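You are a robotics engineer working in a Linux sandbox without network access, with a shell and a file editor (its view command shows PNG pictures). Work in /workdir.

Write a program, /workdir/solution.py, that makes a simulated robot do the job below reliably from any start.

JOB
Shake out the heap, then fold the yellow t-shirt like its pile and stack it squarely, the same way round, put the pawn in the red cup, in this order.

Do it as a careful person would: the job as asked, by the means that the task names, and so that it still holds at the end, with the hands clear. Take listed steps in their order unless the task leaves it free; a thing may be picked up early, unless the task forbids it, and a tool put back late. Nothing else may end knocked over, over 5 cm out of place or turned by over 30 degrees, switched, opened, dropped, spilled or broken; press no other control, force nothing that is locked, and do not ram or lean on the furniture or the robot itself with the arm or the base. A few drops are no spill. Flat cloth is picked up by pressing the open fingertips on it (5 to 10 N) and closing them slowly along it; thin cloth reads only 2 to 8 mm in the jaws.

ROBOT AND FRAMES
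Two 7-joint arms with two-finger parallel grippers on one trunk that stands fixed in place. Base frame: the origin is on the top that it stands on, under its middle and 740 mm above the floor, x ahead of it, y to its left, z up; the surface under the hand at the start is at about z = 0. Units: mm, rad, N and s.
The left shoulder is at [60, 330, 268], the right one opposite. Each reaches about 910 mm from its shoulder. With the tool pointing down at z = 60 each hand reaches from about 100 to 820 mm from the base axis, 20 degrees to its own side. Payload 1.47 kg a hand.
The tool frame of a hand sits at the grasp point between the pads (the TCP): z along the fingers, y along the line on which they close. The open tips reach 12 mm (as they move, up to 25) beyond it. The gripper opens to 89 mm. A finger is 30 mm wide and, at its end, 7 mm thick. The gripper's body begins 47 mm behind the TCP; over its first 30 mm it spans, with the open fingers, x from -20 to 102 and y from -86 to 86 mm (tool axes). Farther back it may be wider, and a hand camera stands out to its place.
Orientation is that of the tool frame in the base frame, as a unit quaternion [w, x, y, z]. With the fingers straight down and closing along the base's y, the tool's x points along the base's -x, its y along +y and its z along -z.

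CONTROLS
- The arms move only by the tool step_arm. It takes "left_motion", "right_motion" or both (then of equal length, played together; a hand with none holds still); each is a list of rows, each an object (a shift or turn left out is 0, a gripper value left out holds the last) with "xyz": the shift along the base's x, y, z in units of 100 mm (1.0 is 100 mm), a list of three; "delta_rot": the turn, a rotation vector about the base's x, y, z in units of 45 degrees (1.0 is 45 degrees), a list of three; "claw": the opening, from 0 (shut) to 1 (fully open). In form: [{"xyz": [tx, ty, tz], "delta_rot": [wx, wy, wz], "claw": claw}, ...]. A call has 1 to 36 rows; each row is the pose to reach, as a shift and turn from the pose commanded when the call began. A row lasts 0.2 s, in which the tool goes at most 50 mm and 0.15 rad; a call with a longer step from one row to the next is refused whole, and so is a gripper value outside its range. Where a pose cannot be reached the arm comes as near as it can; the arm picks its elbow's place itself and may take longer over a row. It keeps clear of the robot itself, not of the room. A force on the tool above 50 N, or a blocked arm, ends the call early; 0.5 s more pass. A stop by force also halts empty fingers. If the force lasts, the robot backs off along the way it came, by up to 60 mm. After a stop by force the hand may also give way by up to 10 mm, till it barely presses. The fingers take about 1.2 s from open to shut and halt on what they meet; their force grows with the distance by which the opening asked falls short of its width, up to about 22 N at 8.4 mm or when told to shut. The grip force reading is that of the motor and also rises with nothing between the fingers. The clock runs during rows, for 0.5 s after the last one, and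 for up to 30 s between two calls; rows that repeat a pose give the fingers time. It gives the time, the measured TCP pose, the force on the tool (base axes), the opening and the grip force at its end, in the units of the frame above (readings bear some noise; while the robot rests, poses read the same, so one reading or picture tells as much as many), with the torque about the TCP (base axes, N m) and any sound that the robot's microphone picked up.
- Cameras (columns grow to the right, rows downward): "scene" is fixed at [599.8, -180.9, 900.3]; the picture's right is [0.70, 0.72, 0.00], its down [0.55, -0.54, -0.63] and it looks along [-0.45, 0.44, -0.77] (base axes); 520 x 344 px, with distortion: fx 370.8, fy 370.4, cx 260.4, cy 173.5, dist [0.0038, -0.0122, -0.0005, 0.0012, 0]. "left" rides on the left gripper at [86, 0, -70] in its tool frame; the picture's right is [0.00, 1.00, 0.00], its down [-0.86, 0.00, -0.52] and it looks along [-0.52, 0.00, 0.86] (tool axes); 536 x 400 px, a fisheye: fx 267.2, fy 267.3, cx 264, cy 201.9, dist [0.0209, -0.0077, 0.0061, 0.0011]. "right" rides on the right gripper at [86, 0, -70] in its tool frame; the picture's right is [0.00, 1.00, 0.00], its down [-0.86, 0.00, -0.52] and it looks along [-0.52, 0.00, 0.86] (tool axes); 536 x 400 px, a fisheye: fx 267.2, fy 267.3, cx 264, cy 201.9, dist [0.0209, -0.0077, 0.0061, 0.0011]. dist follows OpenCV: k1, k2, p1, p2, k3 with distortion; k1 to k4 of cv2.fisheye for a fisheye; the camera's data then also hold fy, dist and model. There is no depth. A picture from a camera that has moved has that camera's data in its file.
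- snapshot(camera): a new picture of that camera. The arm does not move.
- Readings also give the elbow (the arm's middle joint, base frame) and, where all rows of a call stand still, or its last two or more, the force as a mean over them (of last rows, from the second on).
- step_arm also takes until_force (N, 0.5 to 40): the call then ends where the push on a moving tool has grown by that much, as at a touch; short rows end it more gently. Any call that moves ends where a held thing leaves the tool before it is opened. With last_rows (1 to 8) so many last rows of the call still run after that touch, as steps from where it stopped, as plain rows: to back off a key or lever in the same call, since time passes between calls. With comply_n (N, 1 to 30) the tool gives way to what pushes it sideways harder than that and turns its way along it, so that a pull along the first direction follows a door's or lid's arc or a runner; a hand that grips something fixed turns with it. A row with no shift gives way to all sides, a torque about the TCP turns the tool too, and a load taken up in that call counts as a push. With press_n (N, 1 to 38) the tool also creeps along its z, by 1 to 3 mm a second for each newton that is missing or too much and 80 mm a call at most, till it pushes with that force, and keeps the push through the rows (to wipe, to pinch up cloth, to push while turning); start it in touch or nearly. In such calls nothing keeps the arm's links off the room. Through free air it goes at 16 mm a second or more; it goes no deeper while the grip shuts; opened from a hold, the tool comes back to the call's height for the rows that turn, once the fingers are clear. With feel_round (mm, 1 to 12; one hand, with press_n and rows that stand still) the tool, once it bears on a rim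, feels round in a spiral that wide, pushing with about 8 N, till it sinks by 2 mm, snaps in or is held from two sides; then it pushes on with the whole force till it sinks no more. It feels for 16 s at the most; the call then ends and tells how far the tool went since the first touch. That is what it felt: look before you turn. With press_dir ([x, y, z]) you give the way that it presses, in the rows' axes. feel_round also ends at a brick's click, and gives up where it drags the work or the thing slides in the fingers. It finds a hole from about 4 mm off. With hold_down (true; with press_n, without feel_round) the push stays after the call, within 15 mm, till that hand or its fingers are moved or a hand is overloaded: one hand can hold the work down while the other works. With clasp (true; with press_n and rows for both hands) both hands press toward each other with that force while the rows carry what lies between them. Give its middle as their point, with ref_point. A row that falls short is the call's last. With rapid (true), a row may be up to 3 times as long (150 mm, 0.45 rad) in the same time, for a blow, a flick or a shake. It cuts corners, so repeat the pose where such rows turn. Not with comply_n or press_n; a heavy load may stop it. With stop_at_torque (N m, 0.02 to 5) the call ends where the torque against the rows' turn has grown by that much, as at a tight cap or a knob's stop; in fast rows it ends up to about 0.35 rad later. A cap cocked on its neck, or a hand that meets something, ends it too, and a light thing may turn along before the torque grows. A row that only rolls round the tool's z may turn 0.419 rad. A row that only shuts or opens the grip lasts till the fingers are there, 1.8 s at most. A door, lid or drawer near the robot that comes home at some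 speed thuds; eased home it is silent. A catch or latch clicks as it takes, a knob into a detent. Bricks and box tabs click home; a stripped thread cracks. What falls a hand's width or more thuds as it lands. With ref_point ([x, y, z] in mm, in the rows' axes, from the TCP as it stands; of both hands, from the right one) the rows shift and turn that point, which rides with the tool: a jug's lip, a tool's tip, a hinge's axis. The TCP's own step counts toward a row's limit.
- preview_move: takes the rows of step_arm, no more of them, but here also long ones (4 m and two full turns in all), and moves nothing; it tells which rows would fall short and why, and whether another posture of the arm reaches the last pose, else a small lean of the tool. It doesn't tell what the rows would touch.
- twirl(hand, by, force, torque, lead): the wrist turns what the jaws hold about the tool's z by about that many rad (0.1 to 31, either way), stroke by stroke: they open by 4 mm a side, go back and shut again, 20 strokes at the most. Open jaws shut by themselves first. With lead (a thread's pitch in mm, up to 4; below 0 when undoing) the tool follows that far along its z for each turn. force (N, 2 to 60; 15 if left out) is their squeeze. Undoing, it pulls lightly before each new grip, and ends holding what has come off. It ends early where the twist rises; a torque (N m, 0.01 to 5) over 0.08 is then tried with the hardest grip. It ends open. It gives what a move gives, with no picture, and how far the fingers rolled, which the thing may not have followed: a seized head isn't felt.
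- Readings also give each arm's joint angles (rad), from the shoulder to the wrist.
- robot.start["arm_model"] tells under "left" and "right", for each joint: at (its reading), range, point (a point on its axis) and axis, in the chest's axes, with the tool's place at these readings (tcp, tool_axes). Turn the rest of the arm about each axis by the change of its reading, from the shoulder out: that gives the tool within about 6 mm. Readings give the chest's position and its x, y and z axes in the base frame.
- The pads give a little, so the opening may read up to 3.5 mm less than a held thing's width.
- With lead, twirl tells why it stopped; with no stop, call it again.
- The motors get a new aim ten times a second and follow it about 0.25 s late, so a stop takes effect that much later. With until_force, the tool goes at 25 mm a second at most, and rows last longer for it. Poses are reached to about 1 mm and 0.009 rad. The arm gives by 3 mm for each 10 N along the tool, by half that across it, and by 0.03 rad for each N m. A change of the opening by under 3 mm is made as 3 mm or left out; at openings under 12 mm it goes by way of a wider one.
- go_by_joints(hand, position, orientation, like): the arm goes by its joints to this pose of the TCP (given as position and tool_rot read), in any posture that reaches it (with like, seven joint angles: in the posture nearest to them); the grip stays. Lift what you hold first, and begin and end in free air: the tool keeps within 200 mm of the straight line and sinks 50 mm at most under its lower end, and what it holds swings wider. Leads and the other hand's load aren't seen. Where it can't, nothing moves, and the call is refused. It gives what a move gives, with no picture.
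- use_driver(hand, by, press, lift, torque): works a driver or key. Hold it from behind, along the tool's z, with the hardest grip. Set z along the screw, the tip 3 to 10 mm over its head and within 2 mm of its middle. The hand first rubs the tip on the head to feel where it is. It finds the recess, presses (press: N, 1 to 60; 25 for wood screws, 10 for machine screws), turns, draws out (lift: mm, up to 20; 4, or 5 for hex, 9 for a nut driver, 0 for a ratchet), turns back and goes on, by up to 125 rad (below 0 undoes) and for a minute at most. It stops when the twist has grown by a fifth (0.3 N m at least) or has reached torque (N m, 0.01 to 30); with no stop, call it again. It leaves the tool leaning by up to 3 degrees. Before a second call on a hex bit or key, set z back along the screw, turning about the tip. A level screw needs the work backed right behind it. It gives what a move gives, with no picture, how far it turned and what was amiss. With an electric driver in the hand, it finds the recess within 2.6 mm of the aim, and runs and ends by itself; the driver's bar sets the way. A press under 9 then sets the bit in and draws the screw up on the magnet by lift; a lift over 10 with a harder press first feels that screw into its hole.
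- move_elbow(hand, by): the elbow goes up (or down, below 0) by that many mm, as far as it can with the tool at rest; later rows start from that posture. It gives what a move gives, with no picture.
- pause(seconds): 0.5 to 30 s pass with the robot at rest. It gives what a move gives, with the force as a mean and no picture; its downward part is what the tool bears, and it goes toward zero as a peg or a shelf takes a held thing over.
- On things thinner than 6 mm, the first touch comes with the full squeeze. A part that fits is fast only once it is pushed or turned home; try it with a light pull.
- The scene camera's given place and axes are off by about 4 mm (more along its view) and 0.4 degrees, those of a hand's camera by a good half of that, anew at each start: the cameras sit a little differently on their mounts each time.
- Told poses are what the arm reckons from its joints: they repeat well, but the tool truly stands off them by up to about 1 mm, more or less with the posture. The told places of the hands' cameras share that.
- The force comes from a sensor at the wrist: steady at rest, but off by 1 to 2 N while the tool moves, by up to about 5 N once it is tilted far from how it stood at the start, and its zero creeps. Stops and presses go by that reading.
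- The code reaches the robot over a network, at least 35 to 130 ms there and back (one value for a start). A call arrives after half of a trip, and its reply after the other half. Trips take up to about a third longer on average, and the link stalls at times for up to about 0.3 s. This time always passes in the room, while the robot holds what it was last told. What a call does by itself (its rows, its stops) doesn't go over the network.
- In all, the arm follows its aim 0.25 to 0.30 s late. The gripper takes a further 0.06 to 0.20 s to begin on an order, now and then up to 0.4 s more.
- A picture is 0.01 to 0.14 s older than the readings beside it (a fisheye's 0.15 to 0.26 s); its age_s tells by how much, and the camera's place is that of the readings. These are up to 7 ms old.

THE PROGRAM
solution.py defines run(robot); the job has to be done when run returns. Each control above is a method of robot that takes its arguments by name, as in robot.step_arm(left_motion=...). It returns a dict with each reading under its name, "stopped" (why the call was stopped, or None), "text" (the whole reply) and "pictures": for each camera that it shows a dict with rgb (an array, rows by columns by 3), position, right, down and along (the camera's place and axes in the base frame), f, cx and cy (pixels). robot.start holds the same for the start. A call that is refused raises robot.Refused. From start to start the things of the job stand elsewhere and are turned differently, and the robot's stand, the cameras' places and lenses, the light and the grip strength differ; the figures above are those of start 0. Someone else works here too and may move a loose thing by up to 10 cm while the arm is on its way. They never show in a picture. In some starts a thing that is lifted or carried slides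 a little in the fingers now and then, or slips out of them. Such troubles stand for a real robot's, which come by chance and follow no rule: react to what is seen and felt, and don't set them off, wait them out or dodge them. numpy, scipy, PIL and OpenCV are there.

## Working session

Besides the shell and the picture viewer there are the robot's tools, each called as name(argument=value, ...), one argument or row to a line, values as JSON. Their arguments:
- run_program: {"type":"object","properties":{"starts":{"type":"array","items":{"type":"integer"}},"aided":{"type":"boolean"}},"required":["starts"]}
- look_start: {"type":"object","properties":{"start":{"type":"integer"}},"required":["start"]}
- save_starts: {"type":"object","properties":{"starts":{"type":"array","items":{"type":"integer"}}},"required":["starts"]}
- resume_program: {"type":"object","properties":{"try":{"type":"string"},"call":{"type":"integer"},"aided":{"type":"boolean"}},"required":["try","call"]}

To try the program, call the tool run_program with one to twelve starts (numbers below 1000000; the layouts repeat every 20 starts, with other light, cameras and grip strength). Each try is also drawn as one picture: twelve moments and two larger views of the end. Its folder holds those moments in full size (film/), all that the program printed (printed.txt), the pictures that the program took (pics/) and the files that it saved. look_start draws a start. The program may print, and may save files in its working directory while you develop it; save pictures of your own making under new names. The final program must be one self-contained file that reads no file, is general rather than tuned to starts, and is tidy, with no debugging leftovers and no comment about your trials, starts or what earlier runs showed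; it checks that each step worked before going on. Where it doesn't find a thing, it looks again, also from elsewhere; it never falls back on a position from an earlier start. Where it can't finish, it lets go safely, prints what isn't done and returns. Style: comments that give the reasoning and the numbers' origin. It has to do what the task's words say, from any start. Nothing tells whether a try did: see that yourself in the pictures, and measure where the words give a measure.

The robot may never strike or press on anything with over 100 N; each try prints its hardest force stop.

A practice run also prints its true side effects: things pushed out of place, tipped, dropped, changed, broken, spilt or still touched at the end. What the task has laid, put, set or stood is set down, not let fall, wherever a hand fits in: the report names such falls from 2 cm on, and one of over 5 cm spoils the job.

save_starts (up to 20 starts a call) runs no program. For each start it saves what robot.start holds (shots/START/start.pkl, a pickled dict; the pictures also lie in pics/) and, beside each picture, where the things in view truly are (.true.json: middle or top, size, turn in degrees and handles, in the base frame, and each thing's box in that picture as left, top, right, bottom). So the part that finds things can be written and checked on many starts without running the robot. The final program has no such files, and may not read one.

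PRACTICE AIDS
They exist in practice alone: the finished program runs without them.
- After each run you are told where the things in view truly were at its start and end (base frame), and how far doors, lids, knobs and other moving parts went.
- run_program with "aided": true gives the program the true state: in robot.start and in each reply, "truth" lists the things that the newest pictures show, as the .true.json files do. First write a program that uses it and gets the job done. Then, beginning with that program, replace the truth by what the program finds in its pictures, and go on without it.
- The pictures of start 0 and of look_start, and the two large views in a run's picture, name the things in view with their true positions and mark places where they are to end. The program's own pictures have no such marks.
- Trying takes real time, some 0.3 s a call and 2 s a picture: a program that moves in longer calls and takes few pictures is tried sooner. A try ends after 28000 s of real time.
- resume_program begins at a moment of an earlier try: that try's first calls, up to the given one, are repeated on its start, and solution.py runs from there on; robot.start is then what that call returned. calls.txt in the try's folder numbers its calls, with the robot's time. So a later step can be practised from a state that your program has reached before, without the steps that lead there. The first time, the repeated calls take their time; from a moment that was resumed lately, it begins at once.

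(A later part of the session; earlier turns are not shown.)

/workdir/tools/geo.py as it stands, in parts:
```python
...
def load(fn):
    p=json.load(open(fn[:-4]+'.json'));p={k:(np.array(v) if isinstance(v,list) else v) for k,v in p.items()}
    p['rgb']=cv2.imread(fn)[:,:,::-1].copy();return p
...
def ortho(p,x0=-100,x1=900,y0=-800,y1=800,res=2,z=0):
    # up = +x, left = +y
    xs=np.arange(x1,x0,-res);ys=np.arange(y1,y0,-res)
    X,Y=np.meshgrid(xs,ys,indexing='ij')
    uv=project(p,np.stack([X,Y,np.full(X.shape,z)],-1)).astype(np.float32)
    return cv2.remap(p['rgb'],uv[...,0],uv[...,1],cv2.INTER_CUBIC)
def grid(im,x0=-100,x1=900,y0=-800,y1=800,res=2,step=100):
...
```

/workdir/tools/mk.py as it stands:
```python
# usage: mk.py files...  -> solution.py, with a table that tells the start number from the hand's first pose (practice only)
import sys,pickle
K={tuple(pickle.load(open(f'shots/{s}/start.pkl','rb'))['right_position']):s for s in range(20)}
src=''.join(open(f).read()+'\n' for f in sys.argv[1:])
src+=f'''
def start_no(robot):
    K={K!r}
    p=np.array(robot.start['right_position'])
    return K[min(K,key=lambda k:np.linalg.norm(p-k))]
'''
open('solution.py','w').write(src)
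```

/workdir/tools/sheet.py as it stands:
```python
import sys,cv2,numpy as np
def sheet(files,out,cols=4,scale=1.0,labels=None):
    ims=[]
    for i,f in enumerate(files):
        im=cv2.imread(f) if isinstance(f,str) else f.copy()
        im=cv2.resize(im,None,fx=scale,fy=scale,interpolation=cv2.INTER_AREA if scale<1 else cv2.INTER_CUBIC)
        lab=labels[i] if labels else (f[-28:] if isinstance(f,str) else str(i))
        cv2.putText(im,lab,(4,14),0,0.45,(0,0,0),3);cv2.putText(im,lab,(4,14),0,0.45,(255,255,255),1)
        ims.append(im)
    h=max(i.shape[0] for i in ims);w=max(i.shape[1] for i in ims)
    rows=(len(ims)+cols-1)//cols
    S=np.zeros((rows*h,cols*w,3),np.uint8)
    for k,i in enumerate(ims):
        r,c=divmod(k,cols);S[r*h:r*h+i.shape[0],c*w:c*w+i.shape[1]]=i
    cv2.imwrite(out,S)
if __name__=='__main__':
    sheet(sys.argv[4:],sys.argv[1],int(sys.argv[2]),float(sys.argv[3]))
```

```bash
cd /workdir; ls runs/004_start3/pics/*.png; python3 tools/sheet.py view/a.png 4 0.9 runs/004_start{3,9}/pics/0{0[1-9],1*}_{right,left}.png 2>&1 | tail -3;  python3 tools/sheet.py view/a.png 4 0.9 $(ls runs/004_start{3,9}/pics/*_{right,left}.png | grep -v 000_); grep -h "^\[" runs/004_start{3,9}/printed.txt | cut -c1-220
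```

```text
runs/004_start3/pics/000_left.png
runs/004_start3/pics/000_right.png
runs/004_start3/pics/000_scene.png
runs/004_start3/pics/002_right.png
runs/004_start3/pics/006_right.png
runs/004_start3/pics/009_left.png
runs/004_start3/pics/011_left.png
runs/004_start3/pics/012_scene.png
    im=cv2.resize(im,None,fx=scale,fy=scale,interpolation=cv2.INTER_AREA if scale<1 else cv2.INTER_CUBIC)
cv2.error: OpenCV(4.12.0) /io/opencv/modules/imgproc/src/resize.cpp:4208: error: (-215:Assertion failed) !ssize.empty() in function 'resize'

[1] t=2.6 real=3  stop=None L [349.5, 200.3, 400.1] F[0.1, 0.1, 0.0] o=89.0 g=0.0 R [452.5, -172.2, 44.9] F[0.0, -0.1, -0.1] o=44.8 g=0.2
[2] snap right real=5
[3] t=4.5 real=14  stop=stopped in row 6 (right hand): the force on the tool changed by as much as was asked; the commanded pose now lies on the row's line, as far along as the tool got L [349.5, 200.3, 400.1] F[0.0, 0.0
[4] t=12.5 real=57  stop=None L [349.5, 200.3, 400.1] F[-0.1, -0.1, 0.0] o=89.0 g=0.1 R [454.6, -171.8, 29.1] F[0.1, -1.5, 6.7] o=9.0 g=2.9
[5] snap right real=59
[6] t=17.7 real=83  stop=None L [379.8, 250.3, 399.7] F[-0.1, -0.2, -0.2] o=89.0 g=0.1 R [378.6, -199.4, 616.9] F[0.1, 0.4, -1.0] o=4.5 g=17.6
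[7] snap left real=86
[8] t=20.1 real=96  stop=None L [379.8, 250.3, 399.7] F[-0.2, 0.1, 0.0] o=89.0 g=0.0 R [378.2, -199.6, 617.4] F[0.0, -0.1, -0.7] o=4.5 g=17.1
[9] snap left real=98
[10] snap scene real=99
[1] t=2.6 real=4  stop=None L [349.9, 200.3, 400.0] F[0.0, 0.0, 0.0] o=88.7 g=0.1 R [338.1, -115.3, 44.5] F[-0.4, 0.1, 0.2] o=45.0 g=0.0
[2] snap right real=6
[3] t=4.4 real=15  stop=stopped in row 5 (right hand): the force on the tool changed by as much as was asked; the commanded pose now lies on the row's line, as far along as the tool got L [349.9, 200.4, 399.9] F[-0.1, -0
[4] t=7.9 real=34  stop=None L [349.9, 200.3, 399.9] F[0.0, -0.1, -0.1] o=88.7 g=0.1 R [339.4, -114.5, 29.6] F[-0.2, -0.9, 5.9] o=4.0 g=25.1
[5] snap right real=36
[6] t=12.8 real=61  stop=None L [379.4, 250.4, 399.2] F[0.0, 0.0, -0.7] o=88.7 g=0.0 R [379.2, -200.3, 617.6] F[0.2, 0.5, -0.4] o=3.7 g=25.7
[7] snap left real=63
[8] t=15.2 real=74  stop=None L [379.5, 250.2, 399.2] F[0.0, 0.2, -0.7] o=88.7 g=0.0 R [379.2, -200.0, 617.8] F[0.0, 0.1, -0.6] o=3.7 g=25.7
[9] snap left real=75
[10] snap scene real=76
```

View /workdir/view/a.png

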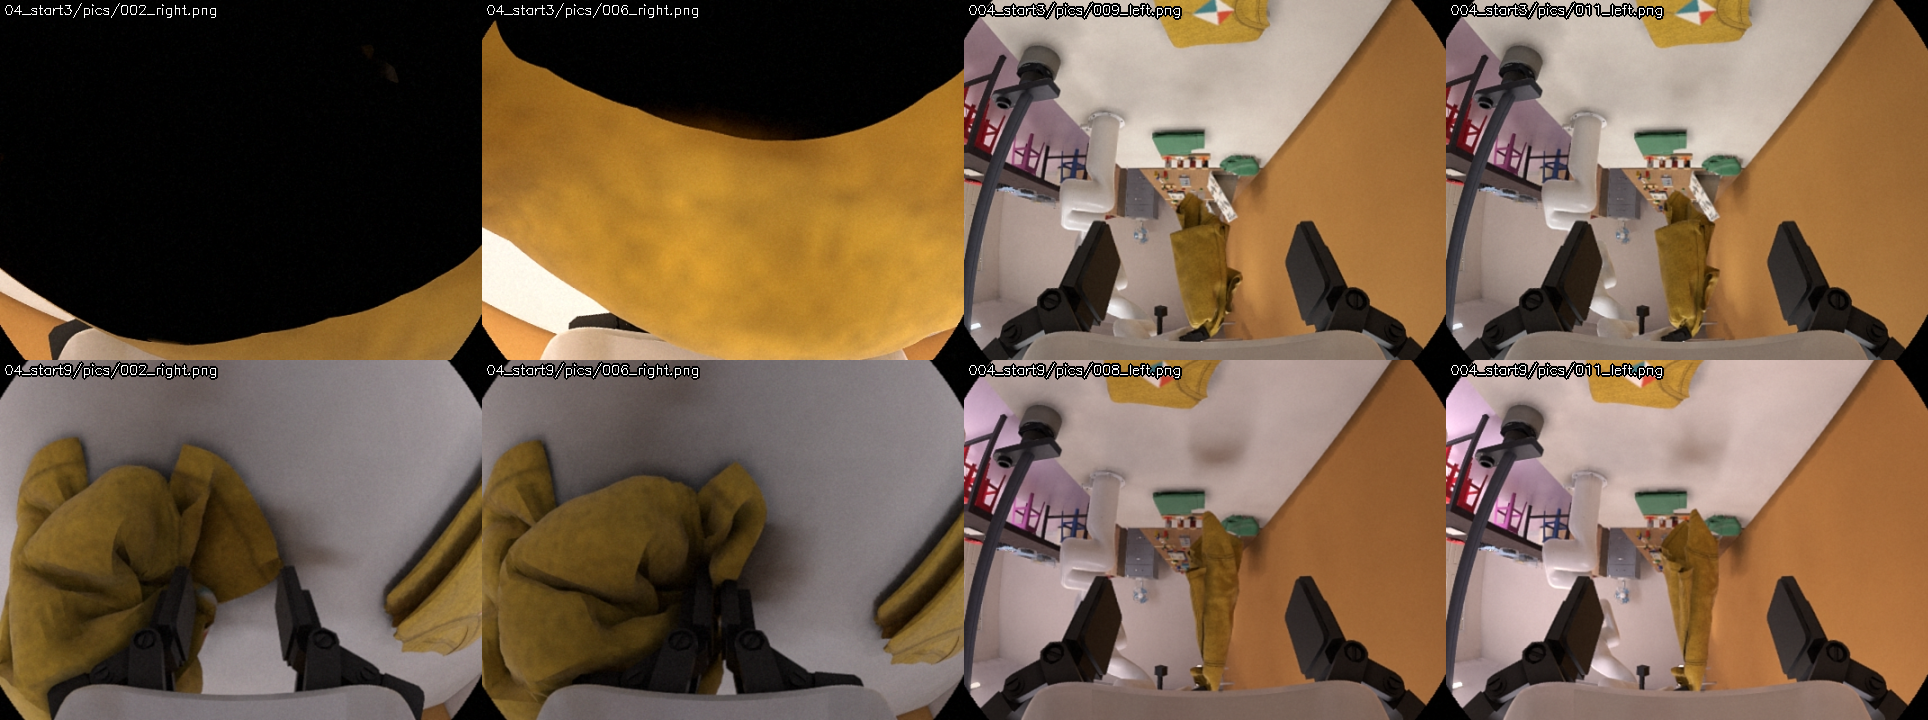

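```bash
cd /workdir; cat > /tmp/k.py <<'E'
import pickle,numpy as np
from scipy.spatial.transform import Rotation as Rot
np.set_printoptions(precision=2,suppress=True,linewidth=150)
for s in (0,1,5):
  d=pickle.load(open(f'shots/{s}/start.pkl','rb'))
  for h in ('left','right'):
    m=d['arm_model'][h];P=np.array(m['point']);A=np.array(m['axis']);t=np.array(m['tcp']);T=np.array(m['tool_axes']).T
    # bring to zero
    for i in range(7):
        R=Rot.from_rotvec(A[i]/np.linalg.norm(A[i])*-m['at'][i]).as_matrix()
        P[i+1:]=(P[i+1:]-P[i])@R.T+P[i];A[i+1:]=A[i+1:]@R.T;t=R@(t-P[i])+P[i];T=R@T
    print(s,h,m['at']);print(P.T,A.T,t,T,sep='\n') if s==1 else print(t)
E
python3 /tmp/k.py; python3 - <<'E'
import cv2
im=cv2.imread('/workdir/shots/4/pics/000_scene.png')[0:200,330:520];a=cv2.resize(im,None,fx=4,fy=4,interpolation=cv2.INTER_CUBIC)
im=cv2.imread('/workdir/shots/18/pics/000_scene.png')[60:260,200:390];b=cv2.resize(im,None,fx=4,fy=4,interpolation=cv2.INTER_CUBIC)
cv2.imwrite('/workdir/view/a.png',cv2.hconcat([a,b]))
E
```

```text
0 left [-1.44286, -0.62971, -0.07505, 2.27259, -0.04398, 1.49749, 1.64235]
[-40.99 329.96 882.43]
0 right [0.76009, 0.05376, 0.08412, 1.72142, -0.00367, 1.36555, -2.29424]
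[ -41.08 -330.    882.34]
1 left [0.31538, -0.48555, -0.07645, 2.07642, -0.03386, 1.54985, -2.89219]
[[ 60.    60.    60.03 112.55  35.1   35.1  -40.8 ]
 [330.   330.   329.98 330.04 329.97 329.97 329.96]
 [  0.     0.   293.06 293.02 635.55 635.55 732.53]]
[[ 0.  0. -0. -0. -0. -0. -0.]
 [ 0.  1. -0.  1.  0.  1.  0.]
 [-1.  0. -1. -0. -1.  0. -1.]]
[-40.74 330.01 882.33]
[[-1.  0.  0.]
 [-0. -1. -0.]
 [ 0. -0.  1.]]
1 right [0.80495, -0.28274, -0.14765, 2.0916, -0.04259, 1.33012, -2.47086]
[[  60.     60.     60.    112.56   35.1    35.1   -40.84]
 [-330.   -330.   -329.97 -330.   -329.99 -329.99 -330.01]
 [   0.      0.    293.04  293.03  635.49  635.49  732.49]]
[[ 0.  0. -0.  0. -0.  0.  0.]
 [ 0.  1.  0.  1. -0.  1. -0.]
 [ 1.  0.  1.  0.  1.  0.  1.]]
[ -40.85 -330.07  882.29]
[[-1. -0.  0.]
 [ 0. -1. -0.]
 [ 0. -0.  1.]]
5 left [0.40719, -0.39113, -0.08849, 2.27783, -0.03735, 1.25332, -2.80579]
[-41.36 330.04 882.36]
5 right [1.42087, -0.48677, -0.84561, 2.11482, -0.36565, 1.37637, -2.43229]
[ -40.93 -330.01  882.3 ]
```

View /workdir/view/a.png

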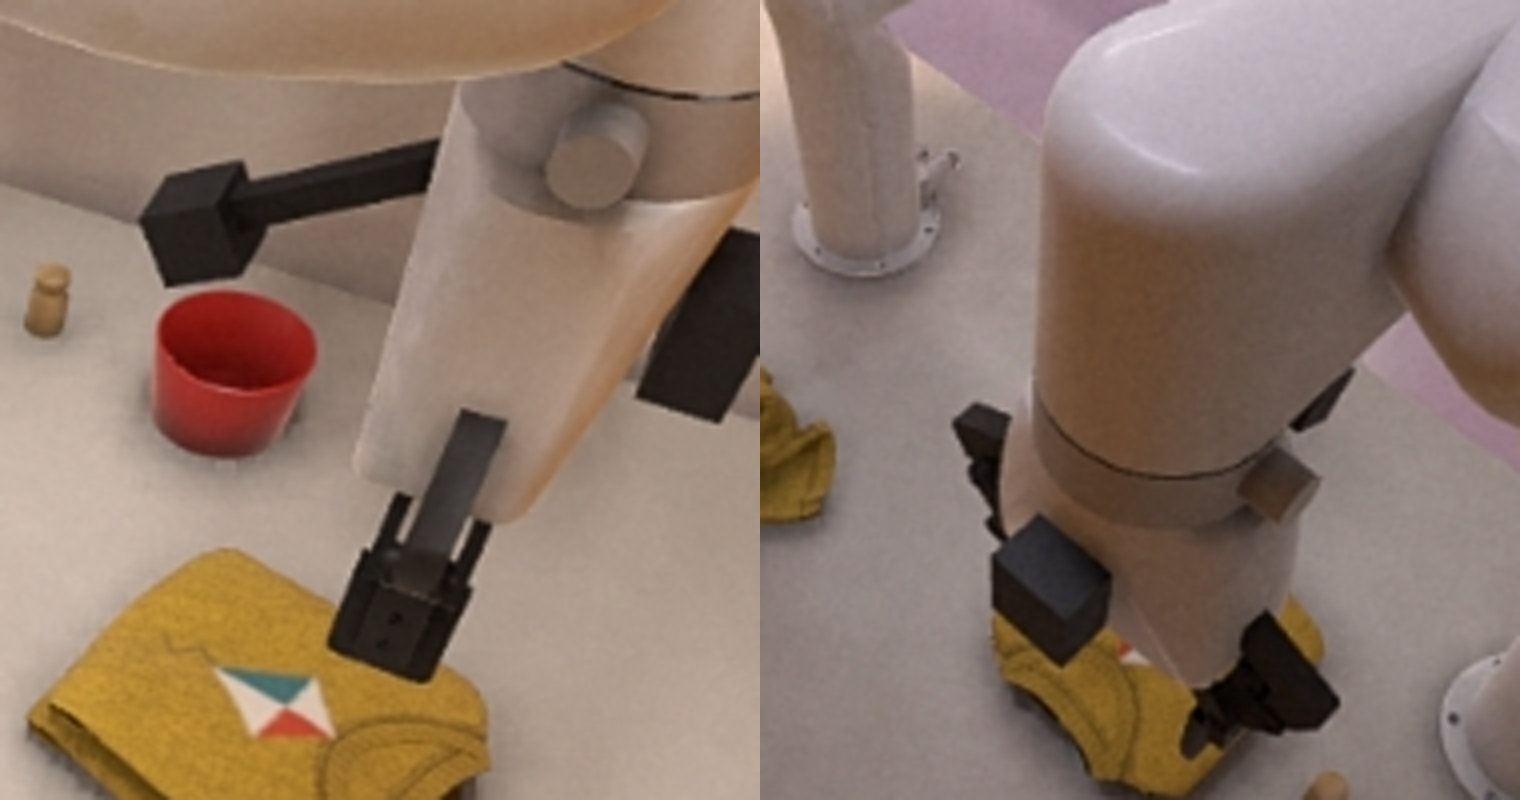

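```bash
cd /workdir; cat > dev/lib1.py <<'E'
import time, json, pickle
import numpy as np, cv2
from scipy.spatial.transform import Rotation as Rot
HANDS=('left','right')
SHOULDER={'left':np.array([60.,330,268]),'right':np.array([60.,-330,268])}
T0=time.time()
def log(*a):
    with open('log.txt','a') as f: print(*a,file=f)
def unit(deg): return np.array([np.cos(np.radians(deg)),np.sin(np.radians(deg))])
def heading(v): return float(np.degrees(np.arctan2(v[1],v[0])))
def wrap(a,half=180): return (a+half)%(2*half)-half
def azimuth(h,p): return heading(np.asarray(p[:2],float)-SHOULDER[h][:2])
def pose(xy,z,yaw,lean=0.0,toward=None):
    """x,y,z, yaw of the camera side, lean vector (the way the fingers point, deg)"""
    return np.array([xy[0],xy[1],z,yaw,*(lean*unit(yaw if toward is None else toward))],float)
def rotation(p):
    return Rot.from_rotvec([p[5],-p[4],0],degrees=True)*Rot.from_euler('xz',[180,p[3]],degrees=True)
def tips(opening):
    return np.interp(opening,[0,20,45,65,89],[25,24.5,22.5,19,12])
class Bot:
    def __init__(s,robot):
        s.r=robot;s.last=robot.start;s.n=0;s.truth=robot.start.get('truth')
    def now(s,h):
        w,x,y,z=s.last[h+'_tool_rot'];R=Rot.from_quat([x,y,z,w]);pos=s.last[h+'_position']
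        f=R.apply([0,0,1]);a=np.degrees(np.arccos(np.clip(-f[2],-1,1)));lean=a*unit(heading(f))
        xa=(Rot.from_rotvec([lean[1],-lean[0],0],degrees=True).inv()*R).apply([1,0,0])
        q=s.last[h+'_joint angles'];guess=np.degrees(q[0]+q[2]-q[6])*(1 if h=='right' else -1)
        yaw=guess+wrap(heading(xa)-guess)
        return np.array([*pos,yaw,*lean])
    def note(s,tag,hands=HANDS):
        l=s.last
        log(f"[{s.n}] t={l['time_s']:.1f} r={time.time()-T0:.0f} {tag}",*[f"{h[0].upper()}{s.now(h).round().astype(int).tolist()} F{l[h+'_contact_force']} o={l[h+'_opening']} g={l[h+'_gripper_force']} q={np.round(l[h+'_joint angles'],1).tolist()}" for h in hands],('STOP '+l['stopped'][:110]) if l['stopped'] else '',*[x for x in l['text'].split('\n') if any(k in x for k in('short','sound','hardest','reach','left the'))])
    def play(s,paths,tag='',**kw):
        n=max(len(p) for p in paths.values())
        for a in range(0,n,36):
            args={}
            for h,p in paths.items():
                p0=s.now(h);r0=rotation(p0).inv();rows=[]
                for i in range(a,min(n,a+36)):
                    q,claw=p[min(i,len(p)-1)]
                    row={'xyz':((q[:3]-p0[:3])/100).tolist(),'delta_rot':((rotation(q)*r0).as_rotvec()/(np.pi/4)).tolist()}
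                    if claw is not None: row['claw']=float(np.clip(claw/89,0,1))
                    rows.append(row)
                args[h+'_motion']=rows
            s.last=s.r.step_arm(**args,**kw);s.n+=1;s.note(tag,paths)
            if s.last['stopped']: break
        return s.last
    def go(s,tag='',step=45,turn=8.0,hold=0,claw=None,opts={},**goals):
        goals={h:(g if isinstance(g,list) else [g]) for h,g in goals.items()}
        cur={h:s.now(h) for h in goals};paths={h:[] for h in goals}
        claws=claw if isinstance(claw,dict) else {h:claw for h in goals}
        for k in range(max(len(g) for g in goals.values())):
            nxt={h:np.array(g[min(k,len(g)-1)],float) for h,g in goals.items()}
            st=step[k] if isinstance(step,list) else step
            n=max(1,*[int(np.ceil(max(np.linalg.norm((nxt[h]-cur[h])[:3])/st,np.linalg.norm((nxt[h]-cur[h])[3:])/turn))) for h in goals])
            for h in goals: paths[h]+=[(cur[h]+(nxt[h]-cur[h])*i/n,claws.get(h)) for i in range(1,n+1)]
            cur=nxt
        for h in paths: paths[h]+=[paths[h][-1]]*hold
        return s.play(paths,tag,**opts)
    def by(s,h,dx=0,dy=0,dz=0): return s.now(h)+[dx,dy,dz,0,0,0]
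    def snap(s,c,name=None):
        r=s.r.snapshot(camera=c);s.n+=1;p=r['pictures'][c]
        t=None
        if 'truth' in r:
            s.truth=r['truth'];t=s.shirt()
        log(f'[{s.n}] snap',c,name,{k:np.round(t[k]).astype(int).tolist() if k!='lies_open' else t[k] for k in('own_corners','neck','top_z','lies_open')} if t else '')
        if name:
            cv2.imwrite(f'v{s.n:03d}_{name}.png',p['rgb'][:,:,::-1])
            json.dump({**{k:(v.tolist() if isinstance(v,np.ndarray) else v) for k,v in p.items() if k!='rgb'},'truth':t},open(f'v{s.n:03d}_{name}.json','w'))
        return p
    def shirt(s):
        return next((t for t in s.truth if t['name']=='yellow t-shirt'),None)
    def home(s):
        """bring both hands in front with the cameras on the far side"""
        L,R=s.now('left'),s.now('right')
        way=[pose([380,200],400,L[3])]
        if L[0]<200: way=[pose([300,560],380,L[3]-35),pose([430,330],400,L[3]-70)]
        s.go('home',left=way,right=pose([420,-250],380,R[3]))
        L,R=s.now('left'),s.now('right')
        s.go('roll',left=pose(L,L[2],-30),right=pose(R,R[2],10),turn=22)
    def pinch(s,targets,opening=35,press=7,rows=4):
        s.go('over',claw=opening,**{h:[p+[0,0,90,0,0,0],p+[0,0,tips(opening)+10,0,0,0]] for h,p in targets.items()})
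        s.play({h:[(p+[0,0,tips(opening)+3,0,0,0],opening)]*3+[(p+[0,0,tips(opening)+3,0,0,0],o) for o in np.linspace(opening,0,rows+1)[1:]]+[(p+[0,0,tips(opening)+3,0,0,0],0)]*1 for h,p in targets.items()},'pinch',press_n=press)
E
cat > dev/e3.py <<'E'
def run(robot):
    b=Bot(robot);s=start_no(robot);log('START',s)
    heap=b.shirt();c=np.array(heap['centre'])[:2]
    b.home()
    tipsxy=sorted([np.array(p[:2]) for p in heap['own_corners'][2:]],key=lambda p:-p[1])
    op,rows={0:(35,4),6:(25,1),3:(35,1),4:(45,2),1:(25,2),2:(35,2),16:(20,1),9:(30,1)}[s]
    T={}
    for h,p in zip(HANDS,tipsxy):
        d=(p-c)/np.linalg.norm(p-c);az=azimuth(h,p)
        yaw=az+(70 if h=='left' else -70)*0
        T[h]=pose(p-d*14,0,{'left':0,'right':-70}[h])
    for h in HANDS:
        b.pinch({h:T[h]},op,rows=rows)
        if h=='left': b.go('up',left=b.by(h,0,20,30))
    mid=np.array([430,c[1]-10])
    def both(x,z,half,lean=15): return dict(left=pose([x,mid[1]+half],z,0,lean,-90),right=pose([x,mid[1]-half],z,0,lean,90))
    b.go('lift',left=b.by('left',dz=150),right=b.by('right',dz=150))
    b.go('lift',**both(400,430,160))
    for half in (175,185,190,195,200,205):
        r=b.go('stretch',hold=2,**both(400,430,half))
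        if r['right_contact_force'][1]-r['left_contact_force'][1]>5: break
    half-=5
    b.snap('scene','hang')
    up,dn=both(400,490,half),both(400,410,half)
    b.play({h:[(up[h],None),(dn[h],None)]*3+[(dn[h],None)] for h in HANDS},'shake',rapid=True)
    b.snap('scene','hang2');b.snap('right','hangr')
    if s in(0,3,1,6):
        w=[both(230,370,half),both(570,45,half)]
    else:
        w=[both(560,370,half),both(260,45,half)]
    b.go('lay',step=[45,35],**{h:[k[h] for k in w] for h in HANDS})
    b.go('open',claw=40,**{h:b.now(h) for h in HANDS})
    b.go('up',**{h:b.by(h,dz=100) for h in HANDS})
    b.go('look',claw=89,left=pose([400,150],350,-30),right=pose([400,mid[1]],420,0,31))
    b.snap('right','flat')
    b.go('look',right=pose([400,mid[1]],300,0,31))
    b.snap('right','flat')
E
python3 tools/mk.py dev/lib1.py dev/e3.py
```

```text
(no output)
```

run_program(
  starts=[0,6,3,4,1,2],
  aided=true,
)

```text
start 0: the program ran to its end; ended at 48 s after 26 calls; force stops 0; side effects: none; picture: runs/005_start0/film.png
truly, at the start (base frame, mm): yellow t-shirt middle [369.0, 13.0, 35.0], its own corners (two of the hem, then the upper outer ends) [[468.0, 31.0, 2.0], [381.0, 50.0, 2.0], [291.0, 76.0, 6.0], [407.0, -79.0, 1.0]], the middle of its top edge [273.0, -24.0, 8.0], 22% lying open; pawn middle [217.0, 608.0, 23.0], turned -74.0 degrees; red cup middle [342.0, 625.0, 29.0], turned -106.0 degrees; folded yellow t-shirt middle [399.0, 292.0, 30.0], turned -66.0 degrees; folded yellow t-shirt middle [396.0, 287.0, 10.0], turned -69.0 degrees
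truly, at the end (base frame, mm): yellow t-shirt middle [503.0, 1.0, 9.0], its own corners (two of the hem, then the upper outer ends) [[359.0, -126.0, 2.0], [374.0, 144.0, 2.0], [563.0, 207.0, 15.0], [568.0, -209.0, 14.0]], the middle of its top edge [473.0, -11.0, 6.0], 63% lying open; pawn middle [217.0, 608.0, 23.0], turned -74.0 degrees; red cup middle [342.0, 625.0, 29.0], turned -106.0 degrees; folded yellow t-shirt middle [399.0, 292.0, 30.0], turned -66.0 degrees; folded yellow t-shirt middle [396.0, 287.0, 10.0], turned -69.0 degrees; folded green shorts middle [296.0, -337.0, 23.0], turned -89.0 degrees

start 6: the program ran to its end; ended at 47 s after 26 calls; force stops 0; side effects: none; picture: runs/005_start6/film.png
truly, at the start (base frame, mm): yellow t-shirt middle [371.0, 7.0, 35.0], its own corners (two of the hem, then the upper outer ends) [[272.0, -11.0, 2.0], [359.0, -30.0, 2.0], [449.0, -56.0, 6.0], [333.0, 99.0, 1.0]], the middle of its top edge [467.0, 44.0, 8.0], 23% lying open; pawn middle [183.0, 604.0, 23.0], turned -109.0 degrees; red cup middle [457.0, 555.0, 29.0], turned -122.0 degrees; folded yellow t-shirt middle [391.0, 278.0, 30.0], turned -68.0 degrees; folded yellow t-shirt middle [387.0, 273.0, 10.0], turned -71.0 degrees
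truly, at the end (base frame, mm): yellow t-shirt middle [469.0, 11.0, 8.0], its own corners (two of the hem, then the upper outer ends) [[298.0, 166.0, 4.0], [277.0, -108.0, 12.0], [557.0, -206.0, 2.0], [565.0, 203.0, 11.0]], the middle of its top edge [531.0, 9.0, 1.0], 81% lying open; pawn middle [183.0, 604.0, 23.0], turned -109.0 degrees; red cup middle [457.0, 555.0, 29.0], turned -122.0 degrees; folded yellow t-shirt middle [391.0, 278.0, 30.0], turned -68.0 degrees; folded yellow t-shirt middle [387.0, 273.0, 10.0], turned -71.0 degrees; folded green shorts middle [296.0, -337.0, 23.0], turned -89.0 degrees

start 3: the program ran to its end; ended at 46 s after 26 calls; force stops 0; side effects: none; picture: runs/005_start3/film.png
truly, at the start (base frame, mm): yellow t-shirt middle [369.0, -187.0, 35.0], its own corners (two of the hem, then the upper outer ends) [[468.0, -169.0, 2.0], [381.0, -150.0, 2.0], [291.0, -124.0, 6.0], [407.0, -279.0, 1.0]], the middle of its top edge [273.0, -224.0, 8.0], 22% lying open; pawn middle [210.0, 421.0, 23.0], turned -114.0 degrees; red cup middle [336.0, 450.0, 29.0], turned -84.0 degrees; folded yellow t-shirt middle [402.0, 108.0, 30.0], turned -81.0 degrees; folded yellow t-shirt middle [397.0, 104.0, 10.0], turned -84.0 degrees
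truly, at the end (base frame, mm): yellow t-shirt middle [508.0, -199.0, 8.0], its own corners (two of the hem, then the upper outer ends) [[372.0, -319.0, 2.0], [366.0, -57.0, 6.0], [559.0, 6.0, 5.0], [576.0, -414.0, 11.0]], the middle of its top edge [481.0, -212.0, 6.0], 63% lying open; pawn middle [210.0, 421.0, 23.0], turned -114.0 degrees; red cup middle [336.0, 450.0, 29.0], turned -84.0 degrees; folded yellow t-shirt middle [402.0, 108.0, 30.0], turned -81.0 degrees; folded yellow t-shirt middle [397.0, 104.0, 10.0], turned -84.0 degrees; folded green shorts middle [296.0, -537.0, 23.0], turned -89.0 degrees

start 4: the program ran to its end; ended at 53 s after 26 calls; force stops 0; side effects: none; picture: runs/005_start4/film.png
truly, at the start (base frame, mm): yellow t-shirt middle [371.0, -193.0, 35.0], its own corners (two of the hem, then the upper outer ends) [[272.0, -211.0, 2.0], [359.0, -230.0, 2.0], [449.0, -256.0, 6.0], [333.0, -101.0, 1.0]], the middle of its top edge [467.0, -156.0, 8.0], 23% lying open; pawn middle [201.0, 392.0, 23.0], turned -56.0 degrees; red cup middle [322.0, 367.0, 29.0], turned -107.0 degrees; folded yellow t-shirt middle [428.0, 140.0, 30.0], turned -105.0 degrees; folded yellow t-shirt middle [418.0, 134.0, 10.0], turned -108.0 degrees
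truly, at the end (base frame, mm): yellow t-shirt middle [326.0, -182.0, 8.0], its own corners (two of the hem, then the upper outer ends) [[458.0, -31.0, 2.0], [492.0, -294.0, 8.0], [246.0, -400.0, 17.0], [257.0, 0.0, 15.0]], the middle of its top edge [358.0, -194.0, 6.0], 64% lying open; pawn middle [201.0, 392.0, 23.0], turned -56.0 degrees; red cup middle [322.0, 367.0, 29.0], turned -107.0 degrees; folded yellow t-shirt middle [428.0, 140.0, 30.0], turned -105.0 degrees; folded yellow t-shirt middle [418.0, 134.0, 10.0], turned -108.0 degrees; folded green shorts middle [297.0, -542.0, 23.0], turned -88.0 degrees

start 1: the program ran to its end; ended at 60 s after 26 calls; force stops 0; side effects: none; picture: runs/005_start1/film.png
truly, at the start (base frame, mm): yellow t-shirt middle [319.0, -237.0, 35.0], its own corners (two of the hem, then the upper outer ends) [[418.0, -219.0, 2.0], [331.0, -200.0, 2.0], [241.0, -174.0, 6.0], [357.0, -329.0, 1.0]], the middle of its top edge [223.0, -274.0, 8.0], 22% lying open; pawn middle [277.0, 366.0, 23.0], turned -62.0 degrees; red cup middle [367.0, 284.0, 29.0], turned -105.0 degrees; folded yellow t-shirt middle [211.0, 98.0, 30.0], turned -102.0 degrees; folded yellow t-shirt middle [202.0, 92.0, 10.0], turned -104.0 degrees
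truly, at the end (base frame, mm): yellow t-shirt middle [501.0, -250.0, 7.0], its own corners (two of the hem, then the upper outer ends) [[354.0, -375.0, 2.0], [368.0, -108.0, 2.0], [556.0, -49.0, 12.0], [573.0, -456.0, 7.0]], the middle of its top edge [465.0, -265.0, 31.0], 64% lying open; pawn middle [277.0, 366.0, 23.0], turned -62.0 degrees; red cup middle [367.0, 284.0, 29.0], turned -105.0 degrees; folded yellow t-shirt middle [211.0, 98.0, 30.0], turned -102.0 degrees; folded yellow t-shirt middle [202.0, 92.0, 10.0], turned -104.0 degrees

start 2: the program ran to its end; ended at 42 s after 26 calls; force stops 0; side effects: none; picture: runs/005_start2/film.png
truly, at the start (base frame, mm): yellow t-shirt middle [321.0, -243.0, 35.0], its own corners (two of the hem, then the upper outer ends) [[222.0, -261.0, 2.0], [309.0, -280.0, 2.0], [399.0, -306.0, 6.0], [283.0, -151.0, 1.0]], the middle of its top edge [417.0, -206.0, 8.0], 23% lying open; pawn middle [201.0, 314.0, 23.0], turned -117.0 degrees; red cup middle [409.0, 218.0, 29.0], turned -91.0 degrees; folded yellow t-shirt middle [230.0, 102.0, 30.0], turned -100.0 degrees; folded yellow t-shirt middle [222.0, 96.0, 10.0], turned -103.0 degrees
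truly, at the end (base frame, mm): yellow t-shirt middle [326.0, -239.0, 7.0], its own corners (two of the hem, then the upper outer ends) [[461.0, -84.0, 10.0], [489.0, -356.0, 6.0], [250.0, -461.0, 15.0], [256.0, -55.0, 16.0]], the middle of its top edge [354.0, -252.0, 6.0], 65% lying open; pawn middle [201.0, 314.0, 23.0], turned -117.0 degrees; red cup middle [409.0, 218.0, 29.0], turned -91.0 degrees; folded yellow t-shirt middle [230.0, 102.0, 30.0], turned -100.0 degrees; folded yellow t-shirt middle [222.0, 96.0, 10.0], turned -103.0 degrees
```

```bash
cd /workdir; ls runs/005_start0; cat runs/005_start{0,2}/log.txt | cut -c1-300
```

```text
calls.txt
film
film.png
log.txt
pics
printed.txt
solution.py
v016_hang.json
v016_hang.png
v018_hang2.json
v018_hang2.png
v019_hangr.json
v019_hangr.png
v024_flat.json
v024_flat.png
v026_flat.json
v026_flat.png
START 0
[1] t=3.2 r=4 home L[430, 329, 400, 110, 0, 0] F[-0.1, -0.5, -0.5] o=88.7 g=0.0 q=[-0.9, -0.4, 0.6, 1.9, 0.3, 1.6, 1.7] R[420, -250, 380, 180, 0, 0] F[0.1, 0.1, 0.3] o=88.7 g=0.1 q=[0.5, -0.4, -0.2, 2.0, -0.1, 1.5, -2.8] 
[2] t=5.7 r=6 roll L[430, 330, 400, -30, 0, 0] F[-0.2, -0.1, 0.2] o=88.7 g=0.0 q=[-0.4, -0.4, 0.3, 1.9, 0.1, 1.6, -0.6] R[420, -250, 380, 10, 0, 0] F[-0.1, 0.2, -0.4] o=88.7 g=0.1 q=[0.1, -0.4, 0.1, 2.0, 0.0, 1.5, -0.0] 
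[3] t=8.8 r=14 over L[302, 67, 33, 0, 0, 0] F[0.3, 0.0, 0.1] o=34.7 g=0.1 q=[-1.0, -0.2, 1.9, 2.6, 0.4, 0.5, 0.5] 
[4] t=13.5 r=51 pinch L[304, 66, 29, 0, 0, -1] F[-0.8, -0.8, 7.5] o=3.2 g=20.5 q=[-1.1, -0.2, 2.0, 2.6, 0.5, 0.5, 0.5] 
[5] t=14.6 r=59 up L[302, 88, 56, 0, 0, 0] F[-0.1, -0.1, -0.3] o=3.2 g=20.3 q=[-0.4, -0.2, 1.3, 2.7, 0.4, 0.5, 0.5] 
[6] t=17.6 r=78 over R[401, -66, 32, -70, 0, 0] F[0.3, -0.1, 0.2] o=35.3 g=0.1 q=[0.1, 0.3, 0.5, 2.4, -0.3, 0.5, 2.1] 
[7] t=21.7 r=106 pinch R[404, -65, 27, -70, 0, 0] F[0.4, 0.6, 5.5] o=3.6 g=21.5 q=[0.1, 0.3, 0.5, 2.4, -0.3, 0.5, 2.1] 
[8] t=23.1 r=116 lift L[302, 87, 206, 0, 0, 0] F[0.2, -0.1, -0.3] o=3.2 g=20.4 q=[-0.1, -0.6, 0.8, 2.5, 0.5, 1.2, 0.4] R[402, -66, 174, -70, 0, 0] F[0.3, 0.4, 0.3] o=3.6 g=21.6 q=[0.1, -0.1, 0.6, 2.3, 0.1, 0.9, 1.8] 
[9] t=25.9 r=133 lift L[400, 164, 430, 0, 0, -15] F[0.1, -0.3, -0.4] o=3.2 g=20.2 q=[-0.2, -0.4, 0.4, 1.8, 0.4, 1.6, 0.2] R[399, -157, 430, 0, 0, 15] F[-0.3, 0.5, -0.3] o=3.6 g=21.7 q=[0.2, -0.4, 0.1, 1.9, 0.3, 1.6, 0.3] 
[10] t=27.2 r=140 stretch L[400, 177, 430, 0, 0, -15] F[-0.2, -0.2, -0.2] o=3.2 g=20.1 q=[-0.3, -0.4, 0.4, 1.9, 0.4, 1.6, 0.1] R[400, -173, 430, 0, 0, 15] F[0.0, 0.5, 0.0] o=3.6 g=21.3 q=[0.1, -0.4, 0.1, 1.9, 0.3, 1.6, 0.2] 
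[11] t=28.5 r=147 stretch L[400, 188, 430, 0, 0, -15] F[0.0, -0.4, -0.3] o=3.2 g=20.3 q=[-0.3, -0.4, 0.3, 1.9, 0.4, 1.6, 0.1] R[400, -182, 430, 0, 0, 15] F[0.0, 0.5, -0.1] o=3.6 g=22.0 q=[0.1, -0.4, 0.1, 1.9, 0.3, 1.6, 0.2] 
[12] t=29.7 r=152 stretch L[400, 193, 430, 0, 0, -15] F[-0.1, -0.6, 0.0] o=3.2 g=20.5 q=[-0.3, -0.4, 0.3, 1.9, 0.4, 1.7, 0.1] R[400, -187, 431, 0, 0, 15] F[0.2, 0.8, -0.2] o=3.6 g=22.7 q=[0.1, -0.4, 0.1, 1.9, 0.3, 1.6, 0.2] 
[13] t=31.0 r=158 stretch L[400, 198, 429, 0, 0, -15] F[-0.1, -1.0, -0.2] o=3.2 g=20.7 q=[-0.3, -0.4, 0.3, 1.9, 0.4, 1.7, 0.1] R[400, -192, 429, 0, 0, 15] F[0.2, 1.1, -0.2] o=3.6 g=21.5 q=[0.1, -0.4, 0.1, 1.9, 0.3, 1.6, 0.2] 
[14] t=32.3 r=165 stretch L[400, 203, 430, 0, 0, -15] F[0.0, -1.3, -0.6] o=3.2 g=20.7 q=[-0.3, -0.4, 0.3, 1.9, 0.4, 1.7, 0.1] R[401, -196, 430, 0, 0, 15] F[0.0, 1.5, -0.2] o=3.6 g=21.6 q=[0.1, -0.4, 0.1, 1.9, 0.3, 1.6, 0.2] 
[15] t=33.6 r=172 stretch L[400, 208, 430, 0, 0, -15] F[-0.1, -2.3, -0.3] o=3.2 g=20.6 q=[-0.3, -0.4, 0.3, 1.9, 0.4, 1.7, 0.1] R[400, -201, 430, 0, 0, 15] F[0.4, 2.0, -0.2] o=3.6 g=22.1 q=[0.1, -0.4, 0.0, 1.9, 0.3, 1.6, 0.2] 
[16] snap scene hang {'own_corners': [[409, -116, 149], [410, 138, 168], [395, 203, 411], [413, -196, 411]], 'neck': [355, -16, 330], 'top_z': 421, 'lies_open': 0.2}
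[17] t=35.8 r=186 shake L[400, 204, 410, 0, 0, -15] F[-0.5, -1.3, -0.1] o=3.2 g=20.6 q=[-0.3, -0.4, 0.3, 1.9, 0.4, 1.6, 0.0] R[400, -198, 411, 0, 0, 15] F[0.1, 1.8, 0.0] o=3.6 g=21.9 q=[0.1, -0.4, 0.0, 2.0, 0.3, 1.6, 0.2] 
[18] snap scene hang2 {'own_corners': [[406, -122, 123], [413, 140, 144], [395, 199, 392], [413, -193, 391]], 'neck': [351, -17, 308], 'top_z': 402, 'lies_open': 0.21}
[19] snap right hangr {'own_corners': [[405, -121, 124], [411, 139, 144], [395, 199, 391], [413, -193, 391]], 'neck': [353, -17, 307], 'top_z': 402, 'lies_open': 0.21}
[20] t=40.3 r=217 lay L[570, 202, 44, 0, 0, -15] F[-0.2, -0.8, -0.1] o=3.2 g=20.6 q=[-0.3, 0.5, 0.4, 2.1, 0.1, 0.6, 0.1] R[570, -197, 44, 0, 0, 15] F[0.0, 1.3, 0.4] o=3.6 g=21.8 q=[0.1, 0.4, 0.1, 2.0, 0.4, 0.6, -0.1] 
[21] t=42.0 r=226 open L[570, 203, 45, 0, 0, -15] F[0.0, 0.1, -0.2] o=40.0 g=0.0 q=[-0.3, 0.5, 0.4, 2.1, 0.1, 0.6, 0.1] R[570, -197, 44, 0, 0, 15] F[0.0, 0.5, 0.0] o=39.6 g=0.0 q=[0.1, 0.4, 0.1, 2.1, 0.4, 0.6, -0.1] 
[22] t=43.2 r=233 up L[570, 203, 145, 0, 0, -15] F[0.0, -0.1, 0.0] o=40.0 g=0.2 q=[-0.3, 0.3, 0.5, 2.0, 0.2, 0.8, 0.1] R[570, -198, 144, 0, 0, 15] F[0.1, 0.3, 0.0] o=39.6 g=0.1 q=[0.1, 0.3, 0.1, 2.0, 0.3, 0.9, -0.0] 
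[23] t=45.9 r=235 look L[400, 150, 349, -30, 0, 0] F[0.3, -0.1, -0.1] o=88.4 g=0.0 q=[-0.2, -0.4, 0.6, 2.0, 0.2, 1.5, -0.2] R[399, 4, 420, 0, 31, 0] F[0.1, 0.7, -0.3] o=88.4 g=0.0 q=[0.3, -0.3, 0.5, 1.9, -0.3, 1.1, 0.9] 
[24] snap right flat {'own_corners': [[359, -126, 2], [374, 144, 2], [563, 207, 15], [568, -209, 14]], 'neck': [473, -11, 6], 'top_z': 38, 'lies_open': 0.63}
[25] t=47.3 r=238 look R[401, 2, 300, 0, 30, 1] F[0.2, 0.2, -0.8] o=88.4 g=0.0 q=[0.3, -0.3, 0.6, 2.2, -0.3, 0.8, 1.1] 
[26] snap right flat {'own_corners': [[359, -126, 2], [374, 144, 2], [563, 207, 15], [568, -209, 14]], 'neck': [473, -11, 6], 'top_z': 38, 'lies_open': 0.63}
START 2
[1] t=1.2 r=2 home L[380, 200, 400, -180, 0, 0] F[0.0, 0.1, -0.3] o=88.8 g=0.0 q=[0.5, -0.4, -0.1, 2.0, -0.0, 1.6, -2.7] R[420, -251, 380, 180, 0, 0] F[0.1, 0.0, -0.1] o=88.8 g=0.0 q=[1.1, -0.5, -0.6, 1.9, -0.3, 1.6, -2.7] 
[2] t=3.4 r=4 roll L[380, 200, 400, -30, 0, 0] F[-0.2, 0.2, -0.1] o=88.8 g=0.0 q=[-0.0, -0.4, 0.3, 2.0, 0.1, 1.6, -0.3] R[420, -250, 380, 10, 0, 0] F[0.2, 0.1, 0.1] o=88.8 g=0.1 q=[0.5, -0.4, -0.2, 2.0, -0.1, 1.5, 0.1] 
[3] t=6.7 r=11 over L[288, -164, 33, 0, 0, 0] F[-0.1, 0.1, -0.1] o=34.7 g=0.2 q=[0.5, 0.7, 0.7, 1.9, -0.6, 0.8, 1.5] 
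[4] t=9.9 r=42 pinch L[290, -165, 27, 0, 0, 0] F[0.5, -0.1, 6.8] o=3.2 g=28.2 q=[0.5, 0.7, 0.7, 1.9, -0.6, 0.8, 1.5] 
[5] t=10.9 r=54 up L[289, -143, 53, 0, 0, 0] F[0.0, 0.1, -0.2] o=2.8 g=27.9 q=[0.4, 0.6, 0.7, 2.0, -0.5, 0.8, 1.5] 
[6] t=14.1 r=90 over R[388, -297, 33, -70, 0, 0] F[0.1, 0.0, 0.5] o=34.7 g=0.0 q=[0.2, -0.0, -0.1, 2.8, -0.0, 0.4, 1.3] 
[7] t=17.3 r=130 pinch R[389, -297, 26, -70, 0, 0] F[-0.8, -0.6, 7.2] o=2.1 g=27.6 q=[0.2, 0.0, -0.1, 2.7, 0.0, 0.4, 1.3] 
[8] t=18.7 r=144 lift L[289, -143, 202, 0, 0, 0] F[0.0, 0.2, -0.7] o=2.8 g=27.6 q=[0.3, 0.3, 0.9, 1.9, -0.3, 1.1, 1.3] R[387, -297, 173, -70, 0, 0] F[0.0, -0.1, -0.3] o=2.1 g=27.7 q=[0.2, -0.4, -0.1, 2.6, -0.0, 0.9, 1.4] 
[9] t=21.1 r=168 lift L[401, -93, 431, 0, 0, -15] F[0.0, 0.5, 0.3] o=2.3 g=27.8 q=[0.1, 0.2, 0.8, 1.4, 0.1, 1.4, 0.9] R[401, -413, 431, 0, 0, 15] F[-0.2, 0.0, -0.3] o=2.1 g=27.9 q=[0.4, -0.4, -0.6, 1.8, 0.0, 1.7, -0.1] 
[10] t=22.3 r=182 stretch L[400, -79, 430, 0, 0, -15] F[-0.1, 0.1, 0.2] o=2.3 g=27.8 q=[0.1, 0.1, 0.8, 1.4, 0.1, 1.4, 0.8] R[400, -428, 430, 0, 0, 15] F[-0.1, 0.0, -0.2] o=2.1 g=28.0 q=[0.4, -0.4, -0.6, 1.8, 0.0, 1.7, -0.2] 
[11] t=23.4 r=195 stretch L[400, -68, 430, 0, 0, -15] F[-0.2, 0.0, 0.3] o=2.3 g=27.8 q=[0.0, 0.0, 0.8, 1.5, 0.2, 1.4, 0.8] R[400, -438, 430, 0, 0, 15] F[0.0, -0.2, -0.2] o=2.1 g=27.9 q=[0.4, -0.4, -0.7, 1.7, 0.0, 1.8, -0.2] 
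[12] t=24.6 r=207 stretch L[400, -63, 430, 0, 0, -15] F[-0.2, 0.1, 0.3] o=2.3 g=27.8 q=[0.0, 0.0, 0.8, 1.5, 0.2, 1.4, 0.8] R[400, -443, 430, 0, 0, 15] F[-0.1, 0.1, -0.3] o=2.1 g=27.5 q=[0.4, -0.4, -0.7, 1.7, 0.0, 1.8, -0.2] 
[13] t=25.8 r=219 stretch L[400, -58, 430, 0, 0, -15] F[-0.2, 0.1, 0.4] o=2.3 g=27.6 q=[0.0, 0.0, 0.8, 1.5, 0.2, 1.4, 0.8] R[400, -448, 430, 0, 0, 15] F[-0.2, -0.1, -0.1] o=2.1 g=28.0 q=[0.4, -0.4, -0.7, 1.7, 0.0, 1.8, -0.2] 
[14] t=27.0 r=233 stretch L[399, -54, 430, 0, 0, -15] F[0.0, 0.0, 0.7] o=2.3 g=27.6 q=[0.0, 0.0, 0.8, 1.5, 0.2, 1.4, 0.7] R[400, -452, 430, 0, 0, 15] F[0.0, -0.1, -0.1] o=2.1 g=27.7 q=[0.4, -0.4, -0.7, 1.7, 0.0, 1.8, -0.3] 
[15] t=28.2 r=244 stretch L[400, -48, 430, 0, 0, -15] F[-0.2, 0.1, 0.4] o=2.3 g=27.9 q=[0.0, -0.0, 0.7, 1.5, 0.2, 1.4, 0.7] R[400, -459, 431, 0, 0, 15] F[-0.2, 0.2, -0.1] o=2.1 g=27.8 q=[0.4, -0.3, -0.7, 1.7, 0.0, 1.8, -0.3] 
[16] snap scene hang {'own_corners': [[370, -97, 139], [382, -354, 131], [383, -453, 414], [393, -55, 404]], 'neck': [448, -249, 330], 'top_z': 425, 'lies_open': 0.26}
[17] t=30.3 r=260 shake L[401, -52, 410, 0, 0, -15] F[0.1, 0.3, 0.2] o=2.3 g=27.5 q=[0.0, -0.0, 0.7, 1.6, 0.2, 1.4, 0.7] R[400, -453, 411, 0, 0, 15] F[-0.1, -0.2, 0.0] o=2.1 g=28.3 q=[0.4, -0.4, -0.7, 1.8, 0.0, 1.7, -0.2] 
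[18] snap scene hang2 {'own_corners': [[374, -91, 115], [380, -355, 105], [382, -447, 394], [393, -59, 385]], 'neck': [452, -250, 304], 'top_z': 406, 'lies_open': 0.28}
[19] snap right hangr {'own_corners': [[373, -92, 115], [381, -354, 105], [382, -447, 394], [393, -59, 384]], 'neck': [448, -249, 301], 'top_z': 406, 'lies_open': 0.27}
[20] t=34.5 r=295 lay L[260, -54, 44, 0, 0, -15] F[0.3, 0.6, 0.3] o=2.3 g=27.4 q=[0.3, 0.2, 0.7, 2.6, 0.0, 0.2, 1.0] R[259, -453, 44, 0, 0, 15] F[-0.1, -0.3, 0.0] o=2.1 g=28.3 q=[0.1, -0.4, -1.0, 2.9, -0.3, 0.7, -0.5] 
[21] t=35.8 r=303 open L[259, -54, 44, 0, 0, -15] F[-0.1, 0.3, 0.6] o=39.6 g=0.0 q=[0.3, 0.2, 0.7, 2.6, 0.0, 0.2, 1.0] R[260, -453, 44, 0, 0, 15] F[0.1, 0.9, 1.2] o=39.6 g=0.0 q=[0.2, -0.4, -1.0, 2.9, -0.3, 0.7, -0.5] 
[22] t=37.0 r=308 up L[260, -53, 144, 0, 0, -15] F[0.2, 0.6, 0.5] o=39.6 g=0.1 q=[0.1, -0.2, 0.9, 2.5, 0.5, 0.6, 0.6] R[260, -453, 144, 0, 0, 15] F[-0.1, -0.3, 0.1] o=40.0 g=0.2 q=[-0.0, -0.8, -0.7, 2.8, -0.3, 1.1, -0.4] 
[23] t=40.2 r=312 look L[400, 149, 350, -30, 0, 0] F[-0.1, 0.0, -0.3] o=88.8 g=0.1 q=[0.0, -0.3, 0.4, 2.0, 0.1, 1.5, -0.1] R[400, -253, 420, 0, 31, 0] F[-0.1, 0.5, 0.1] o=88.8 g=0.1 q=[0.2, -0.8, 0.1, 2.4, -0.1, 1.1, 0.3] 
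[24] snap right flat {'own_corners': [[461, -84, 10], [489, -356, 6], [250, -461, 15], [256, -55, 16]], 'neck': [354, -252, 6], 'top_z': 28, 'lies_open': 0.65}
[25] t=41.5 r=315 look R[400, -253, 300, 0, 31, 0] F[0.1, 0.4, 0.5] o=88.8 g=0.0 q=[0.2, -0.9, 0.1, 2.7, -0.1, 0.8, 0.3] 
[26] snap right flat {'own_corners': [[461, -84, 10], [489, -356, 6], [250, -461, 15], [256, -55, 16]], 'neck': [354, -252, 6], 'top_z': 28, 'lies_open': 0.65}
```

```bash
cd /workdir; cat > tools/orth.py <<'E'
# usage: orth.py out cols res half files...   top-down views around the shirt, with the true corners
import sys;sys.path.insert(0,'/workdir/tools')
from geo import *;from sheet import sheet
def one(f,res,half,centre=None):
    p=load(f);t=p.get('truth')
    c=np.array(t['centre'][:2]) if t else (np.array([400,-250]) if centre is None else centre)
    x0,x1,y0,y1=[int(v) for v in (c[0]-half,c[0]+half,c[1]-half,c[1]+half)]
    im=grid(ortho(p,x0,x1,y0,y1,res,5),x0,x1,y0,y1,res)[:,:,::-1].copy()
    if t:
        for k,q in enumerate(t['own_corners']+[t['neck']]):
            cv2.circle(im,(int((y1-q[1])/res),int((x1-q[0])/res)),3,[(255,0,255),(255,0,255),(255,255,0),(255,255,0),(0,255,0)][k],1)
    return im
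if __name__=='__main__':
    fs=sys.argv[5:]
    sheet([one(f,float(sys.argv[3]),int(sys.argv[4])) for f in fs],sys.argv[1],int(sys.argv[2]),1.0,[f.replace('runs/','')[:-4] for f in fs])
E
python3 tools/orth.py view/a.png 3 0.9 270 runs/005_start*/v026_flat.png; python3 tools/sheet.py view/b.png 3 1 runs/005_start{0,6,2}/v018*.png runs/005_start{0,6,2}/v019*.png
```

```text
(no output)
```

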